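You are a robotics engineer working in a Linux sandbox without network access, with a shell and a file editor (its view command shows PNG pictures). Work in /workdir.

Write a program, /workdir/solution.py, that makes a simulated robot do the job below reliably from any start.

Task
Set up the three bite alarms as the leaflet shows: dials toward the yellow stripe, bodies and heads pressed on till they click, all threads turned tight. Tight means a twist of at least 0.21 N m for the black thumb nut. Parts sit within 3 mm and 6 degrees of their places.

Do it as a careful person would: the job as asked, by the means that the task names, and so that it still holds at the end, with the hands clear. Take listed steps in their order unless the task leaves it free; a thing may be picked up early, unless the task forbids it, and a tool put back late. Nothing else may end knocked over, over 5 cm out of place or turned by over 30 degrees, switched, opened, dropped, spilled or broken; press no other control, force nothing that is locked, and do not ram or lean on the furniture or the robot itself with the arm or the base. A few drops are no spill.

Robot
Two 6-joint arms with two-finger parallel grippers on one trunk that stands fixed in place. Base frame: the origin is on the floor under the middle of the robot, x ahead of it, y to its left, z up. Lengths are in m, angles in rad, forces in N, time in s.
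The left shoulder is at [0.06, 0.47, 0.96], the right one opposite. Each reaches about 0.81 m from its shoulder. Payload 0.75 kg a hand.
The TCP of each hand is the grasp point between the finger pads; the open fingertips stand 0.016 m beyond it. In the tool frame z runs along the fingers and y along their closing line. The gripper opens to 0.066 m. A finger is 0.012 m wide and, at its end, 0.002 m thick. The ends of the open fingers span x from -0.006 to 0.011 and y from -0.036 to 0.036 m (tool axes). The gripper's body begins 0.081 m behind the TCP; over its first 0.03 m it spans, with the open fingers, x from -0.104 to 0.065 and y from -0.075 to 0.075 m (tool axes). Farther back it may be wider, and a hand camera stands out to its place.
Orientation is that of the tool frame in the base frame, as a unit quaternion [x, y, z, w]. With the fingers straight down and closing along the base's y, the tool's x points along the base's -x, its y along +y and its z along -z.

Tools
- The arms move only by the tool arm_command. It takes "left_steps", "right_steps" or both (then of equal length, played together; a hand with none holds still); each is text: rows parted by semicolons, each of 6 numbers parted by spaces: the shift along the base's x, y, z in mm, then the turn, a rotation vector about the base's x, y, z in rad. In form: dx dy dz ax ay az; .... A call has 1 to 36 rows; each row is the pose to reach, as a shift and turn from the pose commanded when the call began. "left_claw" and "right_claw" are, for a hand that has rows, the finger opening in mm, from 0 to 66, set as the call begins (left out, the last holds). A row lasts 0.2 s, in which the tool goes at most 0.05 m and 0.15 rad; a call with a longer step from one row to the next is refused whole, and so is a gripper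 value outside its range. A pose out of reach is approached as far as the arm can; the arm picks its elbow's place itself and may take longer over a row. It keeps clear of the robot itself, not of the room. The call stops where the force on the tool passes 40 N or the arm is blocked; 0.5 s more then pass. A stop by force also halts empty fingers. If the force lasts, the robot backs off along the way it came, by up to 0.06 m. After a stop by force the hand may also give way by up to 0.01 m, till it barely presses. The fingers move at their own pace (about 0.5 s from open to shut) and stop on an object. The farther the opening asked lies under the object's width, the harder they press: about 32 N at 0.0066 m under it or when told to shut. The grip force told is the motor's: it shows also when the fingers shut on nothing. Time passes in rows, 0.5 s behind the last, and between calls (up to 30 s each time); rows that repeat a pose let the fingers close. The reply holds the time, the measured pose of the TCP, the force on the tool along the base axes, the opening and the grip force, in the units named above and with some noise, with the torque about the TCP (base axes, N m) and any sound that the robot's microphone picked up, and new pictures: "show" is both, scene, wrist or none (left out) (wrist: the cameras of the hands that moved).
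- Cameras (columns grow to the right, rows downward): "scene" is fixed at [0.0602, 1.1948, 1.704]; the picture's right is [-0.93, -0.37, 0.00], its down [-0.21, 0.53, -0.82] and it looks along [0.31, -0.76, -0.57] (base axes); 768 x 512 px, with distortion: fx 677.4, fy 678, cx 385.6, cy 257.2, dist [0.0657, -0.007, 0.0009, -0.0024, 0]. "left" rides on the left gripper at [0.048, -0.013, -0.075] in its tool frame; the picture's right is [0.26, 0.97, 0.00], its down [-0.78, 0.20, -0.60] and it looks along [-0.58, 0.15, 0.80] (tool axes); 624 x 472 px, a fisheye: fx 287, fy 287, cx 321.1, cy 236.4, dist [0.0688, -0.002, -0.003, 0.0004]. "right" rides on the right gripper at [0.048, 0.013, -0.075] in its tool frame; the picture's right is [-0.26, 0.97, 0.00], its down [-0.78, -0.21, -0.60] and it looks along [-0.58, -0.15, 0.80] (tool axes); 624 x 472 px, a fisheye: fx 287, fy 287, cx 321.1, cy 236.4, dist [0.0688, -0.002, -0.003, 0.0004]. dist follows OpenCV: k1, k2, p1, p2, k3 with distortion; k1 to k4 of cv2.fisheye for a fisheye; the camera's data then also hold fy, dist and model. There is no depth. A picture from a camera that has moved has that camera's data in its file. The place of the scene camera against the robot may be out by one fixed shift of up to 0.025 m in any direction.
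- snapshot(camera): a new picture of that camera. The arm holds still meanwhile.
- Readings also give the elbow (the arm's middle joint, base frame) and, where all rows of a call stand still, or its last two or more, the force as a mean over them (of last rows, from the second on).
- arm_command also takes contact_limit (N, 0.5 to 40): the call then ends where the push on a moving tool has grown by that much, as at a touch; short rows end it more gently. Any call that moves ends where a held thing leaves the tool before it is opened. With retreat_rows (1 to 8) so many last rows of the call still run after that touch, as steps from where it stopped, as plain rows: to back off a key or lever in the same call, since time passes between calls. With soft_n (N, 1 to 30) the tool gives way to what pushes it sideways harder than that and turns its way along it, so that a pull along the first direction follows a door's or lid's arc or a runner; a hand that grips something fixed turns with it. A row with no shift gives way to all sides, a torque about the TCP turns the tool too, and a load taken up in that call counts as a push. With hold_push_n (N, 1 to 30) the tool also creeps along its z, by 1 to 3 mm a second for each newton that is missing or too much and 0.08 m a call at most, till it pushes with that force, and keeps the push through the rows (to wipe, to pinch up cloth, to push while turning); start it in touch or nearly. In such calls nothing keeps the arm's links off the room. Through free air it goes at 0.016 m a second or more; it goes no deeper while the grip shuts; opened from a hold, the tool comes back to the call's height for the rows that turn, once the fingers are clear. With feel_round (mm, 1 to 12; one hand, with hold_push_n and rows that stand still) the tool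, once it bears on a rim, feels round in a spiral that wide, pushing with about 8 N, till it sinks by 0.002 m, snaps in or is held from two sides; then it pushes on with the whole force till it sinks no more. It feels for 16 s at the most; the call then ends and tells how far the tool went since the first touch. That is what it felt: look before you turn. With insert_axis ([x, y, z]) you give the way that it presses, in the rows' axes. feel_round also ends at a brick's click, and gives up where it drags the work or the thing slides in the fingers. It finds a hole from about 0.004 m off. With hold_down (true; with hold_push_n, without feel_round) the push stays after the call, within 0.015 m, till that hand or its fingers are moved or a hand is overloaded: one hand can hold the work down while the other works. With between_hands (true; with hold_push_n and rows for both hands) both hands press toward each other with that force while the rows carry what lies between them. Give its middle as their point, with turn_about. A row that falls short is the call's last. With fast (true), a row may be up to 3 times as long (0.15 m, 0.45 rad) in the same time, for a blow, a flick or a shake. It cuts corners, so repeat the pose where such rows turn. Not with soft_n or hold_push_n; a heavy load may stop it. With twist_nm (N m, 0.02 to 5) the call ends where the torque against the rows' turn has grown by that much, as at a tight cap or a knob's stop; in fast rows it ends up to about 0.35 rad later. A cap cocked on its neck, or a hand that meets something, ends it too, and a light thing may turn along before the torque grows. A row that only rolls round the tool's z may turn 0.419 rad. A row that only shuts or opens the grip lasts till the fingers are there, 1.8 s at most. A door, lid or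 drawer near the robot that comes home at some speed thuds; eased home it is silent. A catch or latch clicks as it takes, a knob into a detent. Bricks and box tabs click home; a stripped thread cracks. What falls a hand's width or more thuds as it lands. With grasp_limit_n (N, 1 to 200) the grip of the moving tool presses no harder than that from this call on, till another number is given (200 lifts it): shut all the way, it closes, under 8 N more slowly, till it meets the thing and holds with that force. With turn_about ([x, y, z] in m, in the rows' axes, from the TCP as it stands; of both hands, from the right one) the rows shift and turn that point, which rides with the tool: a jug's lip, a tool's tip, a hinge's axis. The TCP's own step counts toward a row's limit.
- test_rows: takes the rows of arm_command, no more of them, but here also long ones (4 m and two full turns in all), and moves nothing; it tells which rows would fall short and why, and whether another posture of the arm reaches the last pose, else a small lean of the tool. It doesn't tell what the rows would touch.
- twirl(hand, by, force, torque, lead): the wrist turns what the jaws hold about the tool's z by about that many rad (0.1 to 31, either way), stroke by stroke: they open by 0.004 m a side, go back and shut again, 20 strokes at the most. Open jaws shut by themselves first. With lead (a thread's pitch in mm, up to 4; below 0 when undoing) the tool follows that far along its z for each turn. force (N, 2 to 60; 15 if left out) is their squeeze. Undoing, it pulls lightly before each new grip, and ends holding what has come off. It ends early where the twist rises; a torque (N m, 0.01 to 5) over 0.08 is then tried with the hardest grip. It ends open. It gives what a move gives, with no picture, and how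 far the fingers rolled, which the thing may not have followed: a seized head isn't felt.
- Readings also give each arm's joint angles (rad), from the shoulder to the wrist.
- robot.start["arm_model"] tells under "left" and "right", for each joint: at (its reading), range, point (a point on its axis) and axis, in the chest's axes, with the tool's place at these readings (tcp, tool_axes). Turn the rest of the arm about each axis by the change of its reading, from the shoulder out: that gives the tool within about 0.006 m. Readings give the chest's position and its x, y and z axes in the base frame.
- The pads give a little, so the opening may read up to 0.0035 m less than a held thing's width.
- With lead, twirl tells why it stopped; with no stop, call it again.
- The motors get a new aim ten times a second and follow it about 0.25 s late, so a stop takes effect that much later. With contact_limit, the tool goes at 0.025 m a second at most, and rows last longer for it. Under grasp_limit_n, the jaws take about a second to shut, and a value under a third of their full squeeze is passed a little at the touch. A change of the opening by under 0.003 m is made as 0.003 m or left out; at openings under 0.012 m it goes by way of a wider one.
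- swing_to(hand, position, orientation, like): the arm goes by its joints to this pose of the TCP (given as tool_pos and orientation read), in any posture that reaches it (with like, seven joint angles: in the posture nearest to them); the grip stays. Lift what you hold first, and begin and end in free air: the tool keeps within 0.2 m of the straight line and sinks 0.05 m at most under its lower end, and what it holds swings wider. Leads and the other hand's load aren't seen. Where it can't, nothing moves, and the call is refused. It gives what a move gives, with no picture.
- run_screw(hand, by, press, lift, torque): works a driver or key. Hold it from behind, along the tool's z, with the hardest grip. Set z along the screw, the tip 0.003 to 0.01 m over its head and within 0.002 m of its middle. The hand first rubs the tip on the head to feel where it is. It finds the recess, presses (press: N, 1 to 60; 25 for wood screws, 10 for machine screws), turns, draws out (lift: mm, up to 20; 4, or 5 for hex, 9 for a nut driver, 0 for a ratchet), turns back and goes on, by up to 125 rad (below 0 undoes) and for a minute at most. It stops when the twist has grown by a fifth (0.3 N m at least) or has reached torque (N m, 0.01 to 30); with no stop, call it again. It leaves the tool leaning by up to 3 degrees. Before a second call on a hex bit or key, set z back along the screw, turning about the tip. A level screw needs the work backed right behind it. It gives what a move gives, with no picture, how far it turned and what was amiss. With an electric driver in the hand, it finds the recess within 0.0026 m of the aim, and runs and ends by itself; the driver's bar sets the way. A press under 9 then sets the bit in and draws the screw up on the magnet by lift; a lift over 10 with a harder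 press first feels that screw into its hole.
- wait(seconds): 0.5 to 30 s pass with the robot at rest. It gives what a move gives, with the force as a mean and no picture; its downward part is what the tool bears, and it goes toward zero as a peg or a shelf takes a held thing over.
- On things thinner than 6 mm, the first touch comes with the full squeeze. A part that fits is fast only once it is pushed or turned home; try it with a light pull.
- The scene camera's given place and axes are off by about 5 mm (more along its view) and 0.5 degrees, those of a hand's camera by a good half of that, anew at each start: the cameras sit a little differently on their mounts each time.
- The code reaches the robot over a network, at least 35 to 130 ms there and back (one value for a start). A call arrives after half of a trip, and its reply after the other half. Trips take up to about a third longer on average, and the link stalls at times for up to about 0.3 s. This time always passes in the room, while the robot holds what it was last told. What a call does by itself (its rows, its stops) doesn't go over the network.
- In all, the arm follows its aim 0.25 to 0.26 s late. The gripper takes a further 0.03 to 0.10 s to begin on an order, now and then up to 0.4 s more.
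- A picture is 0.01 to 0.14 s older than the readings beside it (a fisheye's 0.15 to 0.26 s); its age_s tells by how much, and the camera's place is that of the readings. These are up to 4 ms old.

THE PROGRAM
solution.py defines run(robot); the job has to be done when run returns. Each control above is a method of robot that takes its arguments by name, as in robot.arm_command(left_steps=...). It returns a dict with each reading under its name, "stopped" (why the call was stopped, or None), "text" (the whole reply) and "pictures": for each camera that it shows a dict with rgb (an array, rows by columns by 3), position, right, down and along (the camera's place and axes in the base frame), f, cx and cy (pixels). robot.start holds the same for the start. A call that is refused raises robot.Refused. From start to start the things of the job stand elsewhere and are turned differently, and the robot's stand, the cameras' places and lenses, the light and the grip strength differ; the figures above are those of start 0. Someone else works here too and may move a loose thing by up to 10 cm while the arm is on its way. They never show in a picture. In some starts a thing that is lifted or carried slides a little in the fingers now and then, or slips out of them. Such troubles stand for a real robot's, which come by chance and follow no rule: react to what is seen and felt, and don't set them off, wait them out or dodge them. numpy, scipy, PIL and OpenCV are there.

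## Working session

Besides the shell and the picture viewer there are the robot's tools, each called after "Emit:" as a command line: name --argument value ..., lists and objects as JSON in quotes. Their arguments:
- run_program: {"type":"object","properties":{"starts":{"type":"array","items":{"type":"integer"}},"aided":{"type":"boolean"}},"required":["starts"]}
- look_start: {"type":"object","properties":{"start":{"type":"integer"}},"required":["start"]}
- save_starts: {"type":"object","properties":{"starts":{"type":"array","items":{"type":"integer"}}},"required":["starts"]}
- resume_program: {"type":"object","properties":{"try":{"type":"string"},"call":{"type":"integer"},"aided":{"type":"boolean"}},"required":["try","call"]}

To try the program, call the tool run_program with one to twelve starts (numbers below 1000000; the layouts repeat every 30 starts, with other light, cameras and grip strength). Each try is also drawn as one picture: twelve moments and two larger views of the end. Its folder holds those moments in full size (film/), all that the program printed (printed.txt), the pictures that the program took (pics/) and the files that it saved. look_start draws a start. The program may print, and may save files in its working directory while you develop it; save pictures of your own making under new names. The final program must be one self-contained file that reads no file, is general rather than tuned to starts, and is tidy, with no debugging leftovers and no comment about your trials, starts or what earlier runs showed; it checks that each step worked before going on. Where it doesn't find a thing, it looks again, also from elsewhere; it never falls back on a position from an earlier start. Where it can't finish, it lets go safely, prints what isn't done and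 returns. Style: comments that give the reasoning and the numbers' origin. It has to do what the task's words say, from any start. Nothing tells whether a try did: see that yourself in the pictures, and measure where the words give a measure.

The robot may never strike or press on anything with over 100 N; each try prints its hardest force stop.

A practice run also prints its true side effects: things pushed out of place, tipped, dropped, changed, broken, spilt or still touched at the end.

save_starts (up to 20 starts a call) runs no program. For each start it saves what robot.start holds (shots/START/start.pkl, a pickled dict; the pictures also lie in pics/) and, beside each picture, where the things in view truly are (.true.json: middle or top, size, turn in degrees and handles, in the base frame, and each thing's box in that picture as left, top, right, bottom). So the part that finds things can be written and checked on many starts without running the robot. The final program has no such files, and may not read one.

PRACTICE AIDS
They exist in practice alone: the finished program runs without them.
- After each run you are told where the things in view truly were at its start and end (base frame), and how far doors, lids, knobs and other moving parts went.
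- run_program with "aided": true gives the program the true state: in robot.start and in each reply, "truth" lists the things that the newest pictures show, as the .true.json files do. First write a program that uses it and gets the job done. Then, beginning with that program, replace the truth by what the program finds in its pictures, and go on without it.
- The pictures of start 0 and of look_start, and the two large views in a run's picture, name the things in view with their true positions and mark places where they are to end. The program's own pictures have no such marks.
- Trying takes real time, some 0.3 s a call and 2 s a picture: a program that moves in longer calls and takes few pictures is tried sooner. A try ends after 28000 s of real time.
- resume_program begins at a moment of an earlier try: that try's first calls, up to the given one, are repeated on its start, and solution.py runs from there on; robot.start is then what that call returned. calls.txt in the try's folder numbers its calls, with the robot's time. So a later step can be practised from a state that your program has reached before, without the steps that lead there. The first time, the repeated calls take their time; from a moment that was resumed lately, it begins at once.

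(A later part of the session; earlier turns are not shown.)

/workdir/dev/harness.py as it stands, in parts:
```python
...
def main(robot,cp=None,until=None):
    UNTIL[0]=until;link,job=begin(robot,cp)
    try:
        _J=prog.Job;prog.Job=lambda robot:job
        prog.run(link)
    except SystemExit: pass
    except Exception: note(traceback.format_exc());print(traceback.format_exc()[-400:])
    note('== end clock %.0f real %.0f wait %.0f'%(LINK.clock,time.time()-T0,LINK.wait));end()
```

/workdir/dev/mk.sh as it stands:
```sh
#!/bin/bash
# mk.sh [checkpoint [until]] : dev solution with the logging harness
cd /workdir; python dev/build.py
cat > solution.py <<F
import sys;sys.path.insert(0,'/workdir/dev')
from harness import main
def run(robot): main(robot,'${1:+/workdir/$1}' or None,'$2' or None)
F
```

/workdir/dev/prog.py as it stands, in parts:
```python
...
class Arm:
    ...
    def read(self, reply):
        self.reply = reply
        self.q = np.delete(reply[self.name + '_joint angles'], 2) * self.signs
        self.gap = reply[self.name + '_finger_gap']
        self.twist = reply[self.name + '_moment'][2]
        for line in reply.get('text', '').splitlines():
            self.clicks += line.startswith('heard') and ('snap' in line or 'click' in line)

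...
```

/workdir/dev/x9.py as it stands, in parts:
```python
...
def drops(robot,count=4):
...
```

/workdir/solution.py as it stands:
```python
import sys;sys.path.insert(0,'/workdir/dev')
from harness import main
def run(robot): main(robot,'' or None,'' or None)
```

```bash
cd /workdir; cat src/k_mounting.py src/z_job.py
```

```text
# ---------------------------------------------------------------------------
# Mounting: getting a held part into its place and making it fast
# ---------------------------------------------------------------------------

# N m.  The joints' friction reads up to 0.2 on a free nut; the task asks for 0.21.
TWIST = 0.25
PITCH = 1.25 * MM   # of the studs' M8 thread


class Place:
    """Where a part belongs: at `seat` on its base, after going `depth` mm into or over it.

    It may first touch something at `mouth` mm over the seat.
    """

    def __init__(self, base, seat, depth, mouth=None):
        self.base, self.seat = base, seat
        self.depth, self.mouth = depth * MM, (mouth or depth) * MM

    @property
    def pose(self):
        return self.base.pose @ self.seat

    def height(self, pose):
        """How high over its seat a part at this pose is; endless if it is plainly beside the place."""
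        off = pose - self.pose
        return off[2] if np.linalg.norm(off[:2]) < 0.012 and angle_of(off) < 8 else np.inf


class Fitter(Hands):
    @staticmethod
    def over(arm, place, height):
        """The tool's pose that holds the load this high over its place."""
        return (place.pose + height * EZ) @ arm.grip.inv

    def offset(self, arm, place):
        """Look, and tell how the load lies from its place.  A touch may have shifted the grip."""
        arm.grip_cov = arm.grip_cov + spread(0.5, 1)
        self.look(arm, floor=place.pose.p[2] + place.depth)
        return (arm.tool @ arm.grip) - place.pose

    def hover(self, arm, place):
        arm.goal = place
        self.travel(arm, arm.reach(self.over(arm, place, place.mouth + 0.016)))
        for _ in range(3):
            off = (arm.tool @ arm.grip) - place.pose
            if np.linalg.norm(off[:2]) < 0.003 and angle_of(off) < 2:
                return
            self.move(arm, self.over(arm, place, place.mouth + 0.008))

    @staticmethod
    def peck(arm, rim, top):
        """Down lightly, to and fro on the rim, and a push of 3 N."""
        # Only toward the shoulder and back is the arm stiff enough to slide a thing on the rim.
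        outward = unit((arm.tool.p - arm.shoulder) * (1, 1, 0))
        path = [rim + (top + 0.005) * EZ] + [rim + (out * outward + up * EZ) * MM for out, up in (
            (0, 2), (1, -2.5), (-2.5, -3), (0, -3.5))]
        arm.follow([arm.reach(tool) for tool in path], push=3, slow=3, show=True)

    @staticmethod
    def feel(arm, rim, top):
        """Slower, and harder on the grip, but it also gets past the ledge just inside each mouth."""
        arm.follow([arm.reach(rim + (top + up * MM) * EZ) for up in (5, 1, -1)], slow=2)
        arm.send([arm.aim], show=True, hold_push_n=8, feel_round=4, insert_axis=[0, 0, -1])

    def enter(self, arm, place):
        """Get the load into the mouth of its place.  The fits are closer than the arm's scatter of 1 mm."""
        self.hover(arm, place)
        ahead = unit(arm.tool.R[:, 2] * (1, 1, 0))
        top, bias, error, clicks = place.mouth - place.depth, np.zeros(3), np.zeros(3), arm.clicks
        # The last tries lie off along the view, where the pictures are least sure.
        for far, attempt in [(0, self.peck), *itertools.product((0, 0, -2, 2), (self.peck, self.feel))]:
            shift = far * MM * ahead + error
            attempt(arm, self.over(arm, place, place.depth) + (shift + bias), top)
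            off = self.offset(arm, place)
            if arm.clicks > clicks:
                return
            if arm.load.state != 'seen':
                # Something has pushed it askew in the fingers.
                self.move(arm, arm.tool + 0.02 * EZ)
                if arm.load.state != 'seen':
                    break
                continue
            if place.height(arm.tool @ arm.grip + -error) < place.depth - min(0.0035, place.depth / 3):
                return
            if attempt is self.peck:
                # Where it landed off its aim, the next aim makes up for part of that.
                bias = np.clip(bias + 0.4 * (shift - off[:3]) * (1, 1, 0), -0.003, 0.003)
            # It stands on the rim, so more height than that is an error of distance in the picture.
            top = min(0, place.mouth - place.depth, key=lambda top: abs(place.depth + top - off[2] + error[2]))
            sight = (arm.tool @ arm.grip).p - arm.eye.p
            excess = np.clip(off[2] - place.depth - top - 0.0015, 0, 0.006)
            error = excess * sight / min(sight[2], -0.7 * np.linalg.norm(sight))
        raise Trouble('the %s does not go in' % arm.load.name)

    def press(self, arm, place, force, **options):
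        """Press toward the seat.  The aim only ever goes down, or the part might come out again."""
        arm.send([arm.pressing(arm.reach(self.over(arm, place, 0)), force)], rest=3, **options)

    def leave(self, arm, place, clicked=False):
        """Let go of a part that is in its place, and see that it stays there."""
        thing = arm.load
        self.let_go(arm, place.pose, place.base)
        if not clicked and (thing.state == 'missed' or place.height(thing.pose) > 0.0045):
            raise Trouble('the %s does not sit right' % thing.name)
        thing.place = place

    def seat(self, arm, place):
        """Posts, bar and batteries only slide home, but may sit tight: press until they go no deeper."""
        self.enter(arm, place)
        last = np.inf
        for force, within in ((6, 0), (13, 0.0015), (20, 0.003), (26, 0.0045)):
            self.press(arm, place, force, show=True)
            self.offset(arm, place)
            height = place.height(arm.tool @ arm.grip)
            if height == np.inf:
                break
            if height < within and last - height < 0.001:
                return self.leave(arm, place)
            last = height
        raise Trouble('the %s does not go home' % arm.load.name)

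    def snap(self, arm, place):
        """Bodies and heads click at 5 to 25 N; the push grows until one is heard."""
        clicks = arm.clicks
        self.enter(arm, place)
        for force in (10, 16, 21, 26, 30, 34):
            if arm.clicks == clicks and not arm.stopped:
                self.press(arm, place, force)
        arm.send([arm.neutral], show=True)
        self.offset(arm, place)
        if arm.clicks == clicks:
            raise Trouble('the %s does not click' % arm.load.name)
        self.leave(arm, place, clicked=True)

    def screw(self, arm, place):
        """Set the nut on its stud and turn it tight."""
        nut = arm.load
        self.enter(arm, place)
        self.let_go(arm, Pose(np.r_[place.pose.p[:2], (arm.tool @ arm.grip).p[2]]), place.base)
        nut.place = place
        for _ in range(3):
            # Once its thread has taken, the nut must not be lifted: the post would come along.
            if nut.state == 'missed' or place.height(Pose(nut.pose.p, place.pose.R)) > place.depth - 0.002:
                nut.place = None
                raise Trouble('the nut is not on its stud')
            if self.tighten(arm, nut):
                return
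        raise Defeat('the nut does not get tight')

    def sweep(self, arm, nut):
        """The tilt that lets the hand swing farthest round the nut, and that swing's headings."""
        space = Space(arm, self.room.points([nut] + self.room.posts))
        best = []
        for tilt in range(30, 66, 5):
            grasps = [Grasp(12, 30, heading, tilt) for heading in range(100, -101, -5)]
            for free, run in itertools.groupby(grasps, lambda grasp: space.cost(
                    Pose(nut.place.pose.p + 0.004 * EZ), grasp.pose, 0.046, 0) < 5):
                best = max(best, list(run) * int(free), key=len)
        if len(best) < 5:
            raise Defeat('no room to turn the nut')
        return best

    def stroke(self, arm, nut, grasps, back, show):
        """Grip the nut, swing through these grasps, and back open.  Tells if the nut held against it."""
        def arc(some, sink=0.0):
            return [arm.reach(Pose(nut.pose.p - sink * EZ) @ grasp.pose) for grasp in some]

        arm.set_claw(0, 2)
        arm.follow(arc(grasps[2::2] + grasps[-1:], 0.001), push=0, twist_nm=TWIST)
        held = arm.twist > TWIST or 'torque' in (arm.stopped or '')
        heading = np.arctan2(arm.tool.R[1, 2], arm.tool.R[0, 2]) / DEG
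        self.room.belief.loosen(nut, spread((0.1, 0.1, 0.5), 0.1))
        arm.send([arm.neutral], claw=0.046, rest=2)
        way = [grasp for grasp in back[::-2] if grasp.heading > heading] + back[:1]
        arm.follow(arc(way), show=show or held)
        if show or held:
            self.look(arm)
        return held

    def tighten(self, arm, nut):
        """The tool cannot stand upright this far out, so the whole hand swings round the nut.

        The nut is tight when it is down, sinks no more, and has held three times against the hardest
        grip.  Fingers that slip on it wander off, so those strokes are short.
        """
        grasps = self.sweep(arm, nut)
        self.travel(arm, arm.reach(backed(Pose(nut.pose.p) @ grasps[0].pose)))
        self.move(arm, Pose(nut.pose.p) @ grasps[0].pose, claw=0.046)
        holds, held, turned = [], False, 0
        limit = ((nut.pose - nut.place.pose)[2] / PITCH + 2) * 360
        while turned < limit and len(holds) < 3:
            some = grasps[:9] if held else grasps
            before, turned = turned, turned + some[0].heading - some[-1].heading
            low = (nut.pose - nut.place.pose)[2] < 0.0025
            held = self.stroke(arm, nut, some, grasps, low or turned // 360 > before // 360)
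            height = (nut.pose - nut.place.pose)[2]
            holds = [old for old in holds if old - height < 0.0006] + [height] * int(held and height < 0.0025)
        self.move(arm, backed(arm.tool))
        return len(holds) >= 3
# ---------------------------------------------------------------------------
# The job, in the leaflet's order
# ---------------------------------------------------------------------------

def turns(count, y, z):
    """A seat at y and z (mm) on its base, in each of the turns that look alike."""
    return [upright(0, y * MM, z * MM, 2 * np.pi * k / count) for k in range(count)]


class Job(Fitter):
    def steps(self):
        """Name, the things that will do, their places, and the way to mount them."""
        room = self.room
        for side, y in zip(('left', 'right'), POSTS_Y):
            yield side + ' post', room.posts, [Place(room.plate, s, 32) for s in turns(4, y, 8)], self.seat
        yield 'bar', [room.bar], [Place(room.plate, s, 27.5) for s in turns(1, 0, 108)], self.seat
        for side, post in zip(('left', 'right'), sorted(room.posts, key=lambda post: -post.pose.p[1])):
            yield side + ' nut', room.nuts, [Place(post, s, 14) for s in turns(12, 0, 114)], self.screw
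        for colour, body in room.bodies.items():
            seats = turns(1, PEGS_Y[colour], 13.8)
            yield body.name, [body], [Place(room.bar, s, 14) for s in seats], self.snap
        for colour, body in room.bodies.items():
            yield colour + ' battery', room.batteries, [Place(body, s, 26) for s in turns(1, 0, 40.6)], self.seat
        for colour, head in room.heads.items():
            # The head passes over the battery, which stands 22 mm out of the collar.
            seats = turns(1, 0, 62.7)
            yield head.name, [head], [Place(room.bodies[colour], s, 4, 26) for s in seats], self.snap

    def carry(self, cost, thing, arm, grasp, goal):
        if cost == np.inf:
            raise Trouble('no way to take the %s' % thing.name)
        self.take(arm, thing, grasp)
        self.put_down(arm, goal)

    def ease(self, thing, points):
        """The least cost of taking the thing where it stands, among these points."""
        return min([9] + [option[0] for option in options(self.arms, points, thing, thing.pose, thing.lift)])

    def make_way(self):
        """Move out the parts that the finished stand would shut in, nearest to the robot first."""
        room, stand = self.room, self.room.finished_stand()
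        parts = [thing for thing in room.loose() if thing.pose and thing not in room.posts + [room.bar]]
        for thing in sorted(parts, key=lambda thing: thing.pose.p[0]):
            under = thing.shape.distance((thing.pose + thing.lift * EZ).inv @ stand) < 0.03
            if under or any(self.ease(thing, np.vstack([points, stand])) > self.ease(thing, points) + 1
                            for points in (room.points(room.loose()), room.points([thing]))):
                self.find(thing)
                self.unblock(thing)
                self.carry(*plan_aside(room, thing, room.bar))

    def unblock(self, thing):
        """If loose neighbours leave the fingers no room at the thing, move them aside."""
        room = self.room
        near = [other for other in room.loose() if other is not thing and other not in room.astray()
                and other.shape.distance(other.pose.inv @ thing.pose.p[None]) < 0.1]
        for other in sorted(near, key=lambda other: self.ease(thing, room.points([thing, other]))):
            if self.ease(thing, room.points([thing])) > self.ease(thing, room.points([thing] + near)) + 4:
                carry = plan_aside(room, other, thing)
                if carry[0] < np.inf:
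                    self.carry(*carry)

    def clear_middle(self, thing):
        """Make room to hand the thing over."""
        for other in self.room.loose():
            if other is not thing and other not in self.room.astray() and in_middle(other.pose.p) > 0.5:
                carry = plan_aside(self.room, other, thing)
                if carry[0] < np.inf and in_middle(carry[-1].p) < 0.5:
                    self.carry(*carry)

    def bring(self, things, places):
        """Get one of these things into a hand that can mount it; returns that arm and the place."""
        room = self.room
        for _ in range(6):
            loose = [thing for thing in things if not thing.place]
            if all(thing in room.astray() for thing in loose):
                self.find(loose[0])
            poses = [place.pose for place in places]
            carry = cost, thing, arm, grasp, goal = min(
                (plan(room, thing, poses, places[0].mouth + 0.01)
                 for thing in loose if thing not in room.astray()), key=lambda carry: carry[0])
            if cost == np.inf:
                self.unblock(thing)
                self.clear_middle(thing)
            elif goal in poses:
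                self.take(arm, thing, grasp)
                return arm, places[poses.index(goal)]
            else:
                self.carry(*carry)
        raise Trouble('no way to take the %s to its place' % things[0].name)

    def recover(self):
        """After trouble, get the hands empty."""
        for arm in self.arms:
            if arm.load:
                for _ in range(3):
                    if Space(arm, self.room.points()).clearance(arm.tool, arm.gap, arm.load) < 0.012:
                        self.move(arm, arm.tool + 0.02 * EZ)
                self.set_aside(arm)

    def insist(self, name, action):
        for _ in range(6):
            try:
                self.recover()
                return action()
            except (Trouble, self.room.robot.Refused) as trouble:
                print('%s: %s' % (name, trouble))
        raise Defeat('%s did not work out' % name)

    def inspect(self):
        """A last look at the stand."""
        arm = self.busy
        self.travel(arm, self.posture(arm, FRONT))
        for thing in self.room.things:
            if thing.place and thing.state == 'seen' and thing.place.height(thing.pose) > 0.0045:
                print('The %s may not sit right.' % thing.name)

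    def work(self):
        self.insist('survey', self.survey)
        self.insist('making way', self.make_way)
        for name, things, places, fasten in self.steps():
            self.insist(name, lambda: fasten(*self.bring(things, places)))
        self.insist('last look', self.inspect)

    def withdraw(self):
        """Leave with empty hands.  A load that finds no free spot is lowered onto whatever lies under it."""
        try:
            self.insist('withdrawing', lambda: self.busy and self.park(self.busy))
        except Defeat:
            for arm in self.arms:
                if arm.load:
                    arm.go(arm.tool + -(arm.tool @ arm.grip).p[2] * EZ, contact_limit=10)
                    arm.set_claw(OPEN, 5)
                arm.go(backed(arm.tool))


def run(robot):
    job = Job(robot)
    try:
        job.work()
    except Defeat as defeat:
        left = [thing.name for thing in job.room.things if not thing.place and thing is not job.room.plate]
        print('Not done: %s.  Not mounted: %s.' % (defeat, ', '.join(left) or 'nothing'))
    job.withdraw()
```

```bash
cd /workdir; python - <<'E'
s=open('dev/harness.py').read()
s=s.replace("""        _J=prog.Job;prog.Job=lambda robot:job
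""","""        _J=prog.Job
        def made(robot): prog.Job=_J;return job
        prog.Job=made
""")
open('dev/harness.py','w').write(s)
E
dev/mk.sh; export OMP_NUM_THREADS=1; cat /tmp/dryall.sh; nproc; time bash /tmp/dryall.sh 4 13 2>&1 | tail -60
```

```text
cd /workdir
for n in "$@"; do echo "$n $(D=$n python dev/dry.py $n 2>&1 | tail -3 | cut -c1-150 | tr '\n' '|') puts $(grep -c '  put' /tmp/dry$n/notes.txt) early: $(sed -n '/== making/,/== left post/p' /tmp/dry$n/notes.txt | grep ' take ' | cut -c10-60 | tr '\n' '|')"; done
1
4 dry: 64s cpu, 1037s robot| puts 8 early: green head left -90 10 26 [528. 236.   0.]|
13 dry: 78s cpu, 1059s robot| puts 10 early: green head left 0 10 26 [525. 317.   0.]|
real	2m24.035s
user	2m19.745s
sys	0m1.147s
```

```bash
cd /workdir; cat > solution.py <<'E'
import sys;sys.path.insert(0,'/workdir/dev')
from x9 import drops
def run(robot): drops(robot)
E
```

```text
(no output)
```

Emit:
run_program --starts '[0,3,5,8,11,17]' --aided true

```text
start 0: the program ran to its end; ended at 367 s after 91 calls; force stops 1, the hardest at 46 N; side effects: none; picture: runs/024_start0/film.png
truly, at the start (base frame, m): square post middle [0.61, -0.218, 0.81], turned -90.0 degrees; square post middle [0.61, -0.282, 0.81], turned -90.0 degrees; buzz bar middle [0.456, 0.081, 0.754], turned -90.0 degrees; alarm battery middle [0.384, -0.256, 0.764], turned -110.0 degrees; alarm battery middle [0.646, -0.279, 0.764], turned -81.0 degrees; alarm battery middle [0.617, -0.39, 0.764], turned -111.0 degrees; black thumb nut middle [0.34, -0.107, 0.748], turned -102.0 degrees; black thumb nut middle [0.529, -0.26, 0.748], turned -106.0 degrees; red alarm body middle [0.459, 0.381, 0.773], turned -72.0 degrees; red alarm head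 middle [0.577, 0.453, 0.77], turned -70.0 degrees; green alarm body middle [0.469, 0.481, 0.773], turned -116.0 degrees; green alarm head middle [0.541, 0.275, 0.77], turned -89.0 degrees; blue alarm body middle [0.372, 0.25, 0.773], turned -97.0 degrees; blue alarm head middle [0.531, 0.347, 0.77], turned -122.0 degrees
truly, at the end (base frame, m): square post middle [0.61, -0.218, 0.81], turned -90.0 degrees; square post middle [0.331, -0.3, 0.804], turned 89.0 degrees; buzz bar middle [0.456, 0.081, 0.754], turned -90.0 degrees; alarm battery middle [0.384, -0.256, 0.764], turned -110.0 degrees; alarm battery middle [0.646, -0.279, 0.764], turned -81.0 degrees; alarm battery middle [0.407, -0.085, 0.764], turned -36.0 degrees; black thumb nut middle [0.354, -0.038, 0.748], turned -127.0 degrees; black thumb nut middle [0.529, -0.26, 0.748], turned -106.0 degrees; red alarm body middle [0.334, 0.049, 0.773], turned -60.0 degrees; red alarm head middle [0.577, 0.453, 0.77], turned -70.0 degrees; green alarm body middle [0.469, 0.481, 0.773], turned -116.0 degrees; green alarm head middle [0.541, 0.275, 0.77], turned -89.0 degrees; blue alarm body middle [0.372, 0.25, 0.773], turned -97.0 degrees; blue alarm head middle [0.531, 0.347, 0.77], turned -122.0 degrees
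red body up 0
stand 4: no way to take the nut
stand 4: no way to take the nut
stand 4: no way to take the nut
stand 4: no way to take the nut
stand 4: no way to take the nut
stand 4: no way to take the nut
nut stand 4 did not work out
stand 0: the post is not where it was
post up 0
battery up 0

start 3: the program ran to its end; ended at 519 s after 140 calls; force stops 0; side effects: none; picture: runs/024_start3/film.png
truly, at the start (base frame, m): square post middle [0.61, -0.218, 0.81], turned -90.0 degrees; square post middle [0.61, -0.282, 0.81], turned -90.0 degrees; buzz bar middle [0.439, 0.049, 0.754], turned -114.0 degrees; alarm battery middle [0.427, -0.232, 0.764], turned -93.0 degrees; alarm battery middle [0.655, -0.337, 0.764], turned -67.0 degrees; alarm battery middle [0.54, -0.382, 0.764], turned -64.0 degrees; black thumb nut middle [0.564, -0.126, 0.748], turned -110.0 degrees; black thumb nut middle [0.566, -0.295, 0.748], turned -72.0 degrees; red alarm body middle [0.464, 0.394, 0.773], turned -72.0 degrees; red alarm head middle [0.538, 0.444, 0.77], turned -106.0 degrees; green alarm body middle [0.442, 0.469, 0.773], turned -75.0 degrees; green alarm head middle [0.63, 0.32, 0.77], turned -67.0 degrees; blue alarm body middle [0.596, 0.219, 0.773], turned -83.0 degrees; blue alarm head middle [0.54, 0.302, 0.77], turned -104.0 degrees; leaflet middle [0.803, 0.414, 0.873], turned -94.0 degrees
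truly, at the end (base frame, m): square post middle [0.61, -0.218, 0.81], turned -90.0 degrees; square post middle [0.324, -0.295, 0.804], turned -89.0 degrees; buzz bar middle [0.439, 0.05, 0.754], turned -114.0 degrees; alarm battery middle [0.427, -0.232, 0.764], turned -93.0 degrees; alarm battery middle [0.655, -0.337, 0.764], turned -67.0 degrees; alarm battery middle [0.379, -0.395, 0.764], turned -89.0 degrees; black thumb nut middle [0.564, -0.126, 0.748], turned -110.0 degrees; black thumb nut middle [0.566, -0.295, 0.748], turned -72.0 degrees; red alarm body middle [0.464, 0.394, 0.773], turned -72.0 degrees; red alarm head middle [0.538, 0.444, 0.77], turned -106.0 degrees; green alarm body middle [0.442, 0.469, 0.773], turned -75.0 degrees; green alarm head middle [0.63, 0.32, 0.77], turned -67.0 degrees; blue alarm body middle [0.336, 0.055, 0.773], turned -60.0 degrees; blue alarm head middle [0.428, 0.206, 0.77], turned 90.0 degrees
blue body up 0
stand 2: it found no way there; nothing moved
stand 2: it found no way there; nothing moved
stand 2: it found no way there; nothing moved
stand 2: it found no way there; nothing moved
blue head up 0
post up 0
battery up 0

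start 5: the program ran to its end; ended at 388 s after 85 calls; force stops 0; side effects: none; picture: runs/024_start5/film.png
truly, at the start (base frame, m): square post middle [0.61, -0.218, 0.81], turned -90.0 degrees; square post middle [0.61, -0.282, 0.81], turned -90.0 degrees; buzz bar middle [0.456, 0.072, 0.754], turned -66.0 degrees; alarm battery middle [0.469, -0.389, 0.764], turned -61.0 degrees; alarm battery middle [0.645, -0.413, 0.764], turned -76.0 degrees; alarm battery middle [0.525, -0.296, 0.764], turned -57.0 degrees; black thumb nut middle [0.373, -0.19, 0.748], turned -55.0 degrees; black thumb nut middle [0.499, -0.183, 0.748], turned -76.0 degrees; red alarm body middle [0.358, 0.374, 0.773], turned -81.0 degrees; red alarm head middle [0.494, 0.48, 0.77], turned -100.0 degrees; green alarm body middle [0.488, 0.384, 0.773], turned -66.0 degrees; green alarm head middle [0.635, 0.305, 0.77], turned -72.0 degrees; blue alarm body middle [0.429, 0.295, 0.773], turned -115.0 degrees; blue alarm head middle [0.52, 0.311, 0.77], turned -91.0 degrees
truly, at the end (base frame, m): 
stand 1: the green body is not where it was
stand 1: the green body is not where it was
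stand 1: the green body is not where it was
stand 1: the green body is not where it was
stand 1: the green body is not where it was
stand 1: the green body is not where it was
green body stand 1 did not work out
stand 2: no way to take the blue head
stand 2: no way to take the blue head
stand 2: no way to take the blue head
stand 2: no way to take the blue head
stand 2: no way to take the blue head
stand 2: no way to take the blue head
blue head stand 2 did not work out
battery up 0
nut up None

start 8: the program ran to its end; ended at 267 s after 76 calls; force stops 0; side effects: none; picture: runs/024_start8/film.png
truly, at the start (base frame, m): square post middle [0.61, -0.218, 0.81], turned -90.0 degrees; square post middle [0.61, -0.282, 0.81], turned -90.0 degrees; buzz bar middle [0.45, 0.029, 0.754], turned -114.0 degrees; alarm battery middle [0.48, -0.372, 0.764], turned -82.0 degrees; alarm battery middle [0.521, -0.331, 0.764], turned -112.0 degrees; alarm battery middle [0.547, -0.269, 0.764], turned -53.0 degrees; black thumb nut middle [0.584, -0.113, 0.748], turned -51.0 degrees; black thumb nut middle [0.35, -0.216, 0.748], turned -100.0 degrees; red alarm body middle [0.356, 0.305, 0.773], turned -103.0 degrees; red alarm head middle [0.493, 0.345, 0.77], turned -80.0 degrees; green alarm body middle [0.476, 0.42, 0.773], turned -93.0 degrees; green alarm head middle [0.566, 0.239, 0.77], turned -83.0 degrees; blue alarm body middle [0.503, 0.256, 0.773], turned -73.0 degrees; blue alarm head middle [0.559, 0.331, 0.77], turned -81.0 degrees
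truly, at the end (base frame, m): square post middle [0.61, -0.218, 0.81], turned -90.0 degrees; square post middle [0.61, -0.282, 0.81], turned -90.0 degrees; buzz bar middle [0.45, 0.029, 0.754], turned -114.0 degrees; alarm battery middle [0.48, -0.372, 0.764], turned -82.0 degrees; alarm battery middle [0.431, -0.302, 0.764], turned -90.0 degrees; alarm battery middle [0.547, -0.269, 0.764], turned -53.0 degrees; black thumb nut middle [0.584, -0.113, 0.748], turned -51.0 degrees; black thumb nut middle [0.475, -0.156, 0.748], turned -40.0 degrees; red alarm body middle [0.356, 0.305, 0.773], turned -103.0 degrees; red alarm head middle [0.493, 0.345, 0.77], turned -80.0 degrees; green alarm body middle [0.476, 0.42, 0.773], turned -93.0 degrees; green alarm head middle [0.454, 0.202, 0.77], turned -56.0 degrees; blue alarm body middle [0.329, 0.399, 0.773], turned -30.0 degrees; blue alarm head middle [0.559, 0.331, 0.77], turned -81.0 degrees
nut up 0
blue body up 0
green head up 0
battery up 0

start 11: the program ran to its end; ended at 476 s after 98 calls; force stops 0; side effects: none; picture: runs/024_start11/film.png
truly, at the start (base frame, m): square post middle [0.61, -0.218, 0.81], turned -90.0 degrees; square post middle [0.61, -0.282, 0.81], turned -90.0 degrees; buzz bar middle [0.495, 0.043, 0.754], turned -90.0 degrees; alarm battery middle [0.483, -0.331, 0.764], turned -74.0 degrees; alarm battery middle [0.591, -0.42, 0.764], turned -62.0 degrees; alarm battery middle [0.73, -0.352, 0.764], turned -119.0 degrees; black thumb nut middle [0.396, -0.156, 0.748], turned -67.0 degrees; black thumb nut middle [0.599, -0.145, 0.748], turned -84.0 degrees; red alarm body middle [0.468, 0.37, 0.773], turned -68.0 degrees; red alarm head middle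 [0.523, 0.474, 0.77], turned -100.0 degrees; green alarm body middle [0.343, 0.363, 0.773], turned -65.0 degrees; green alarm head middle [0.603, 0.239, 0.77], turned -77.0 degrees; blue alarm body middle [0.409, 0.229, 0.773], turned -72.0 degrees; blue alarm head middle [0.634, 0.305, 0.77], turned -103.0 degrees
truly, at the end (base frame, m): square post middle [0.61, -0.218, 0.81], turned -90.0 degrees; square post middle [0.361, 0.08, 0.748], turned -151.0 degrees; buzz bar middle [0.495, 0.043, 0.754], turned -90.0 degrees; alarm battery middle [0.483, -0.331, 0.764], turned -74.0 degrees; alarm battery middle [0.431, -0.1, 0.764], turned -91.0 degrees; alarm battery middle [0.73, -0.352, 0.764], turned -119.0 degrees; black thumb nut middle [0.428, 0.001, 0.748], turned -11.0 degrees; black thumb nut middle [0.599, -0.145, 0.748], turned -84.0 degrees; red alarm body middle [0.468, 0.37, 0.773], turned -68.0 degrees; red alarm head middle [0.523, 0.474, 0.77], turned -100.0 degrees; green alarm body middle [0.343, 0.363, 0.773], turned -65.0 degrees; green alarm head middle [0.462, 0.209, 0.763], turned -32.0 degrees; blue alarm body middle [0.409, 0.229, 0.773], turned -72.0 degrees; blue alarm head middle [0.634, 0.305, 0.77], turned -103.0 degrees
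battery up 0
nut up 0
stand 0: the post is not where it was
stand 0: the post is not where it was
stand 0: the post is not where it was
stand 0: the post is not where it was
stand 0: the post is not where it was
stand 0: the post is not where it was
post stand 0 did not work out
stand 2: no way to take the green head
stand 2: no way to take the green head
stand 2: no way to take the green head
stand 2: no way to take the green head
stand 2: no way to take the green head
stand 2: no way to take the green head
green head stand 2 did not work out

start 17: the program ran to its end; ended at 320 s after 95 calls; force stops 0; side effects: none; picture: runs/024_start17/film.png
truly, at the start (base frame, m): square post middle [0.61, -0.218, 0.81], turned -90.0 degrees; square post middle [0.61, -0.282, 0.81], turned -90.0 degrees; buzz bar middle [0.418, 0.013, 0.754], turned -96.0 degrees; alarm battery middle [0.493, -0.389, 0.764], turned -71.0 degrees; alarm battery middle [0.542, -0.312, 0.764], turned -111.0 degrees; alarm battery middle [0.702, -0.25, 0.764], turned -104.0 degrees; black thumb nut middle [0.515, -0.089, 0.748], turned -127.0 degrees; black thumb nut middle [0.413, -0.265, 0.748], turned -57.0 degrees; red alarm body middle [0.492, 0.381, 0.773], turned -118.0 degrees; red alarm head middle [0.611, 0.486, 0.77], turned -52.0 degrees; green alarm body middle [0.353, 0.342, 0.773], turned -117.0 degrees; green alarm head middle [0.498, 0.283, 0.77], turned -76.0 degrees; blue alarm body middle [0.588, 0.232, 0.773], turned -85.0 degrees; blue alarm head middle [0.561, 0.355, 0.77], turned -96.0 degrees
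truly, at the end (base frame, m): square post middle [0.61, -0.218, 0.81], turned -90.0 degrees; square post middle [0.329, 0.042, 0.804], turned 8.0 degrees; buzz bar middle [0.418, 0.013, 0.754], turned -96.0 degrees; alarm battery middle [0.493, -0.389, 0.764], turned -71.0 degrees; alarm battery middle [0.427, -0.403, 0.764], turned 91.0 degrees; alarm battery middle [0.702, -0.25, 0.764], turned -104.0 degrees; black thumb nut middle [0.515, -0.089, 0.748], turned -127.0 degrees; black thumb nut middle [0.413, -0.265, 0.748], turned -57.0 degrees; red alarm body middle [0.492, 0.381, 0.773], turned -118.0 degrees; red alarm head middle [0.611, 0.486, 0.77], turned -52.0 degrees; green alarm body middle [0.353, 0.342, 0.773], turned -117.0 degrees; green alarm head middle [0.498, 0.283, 0.77], turned -76.0 degrees; blue alarm body middle [0.482, -0.158, 0.773], turned -78.0 degrees; blue alarm head middle [0.358, 0.263, 0.756], turned -69.0 degrees; leaflet middle [0.837, 0.339, 0.873], turned -98.0 degrees
blue body up 0
battery up 0
drop 0: a pose is out of the right arm's reach
post up 0
blue head up 90
```

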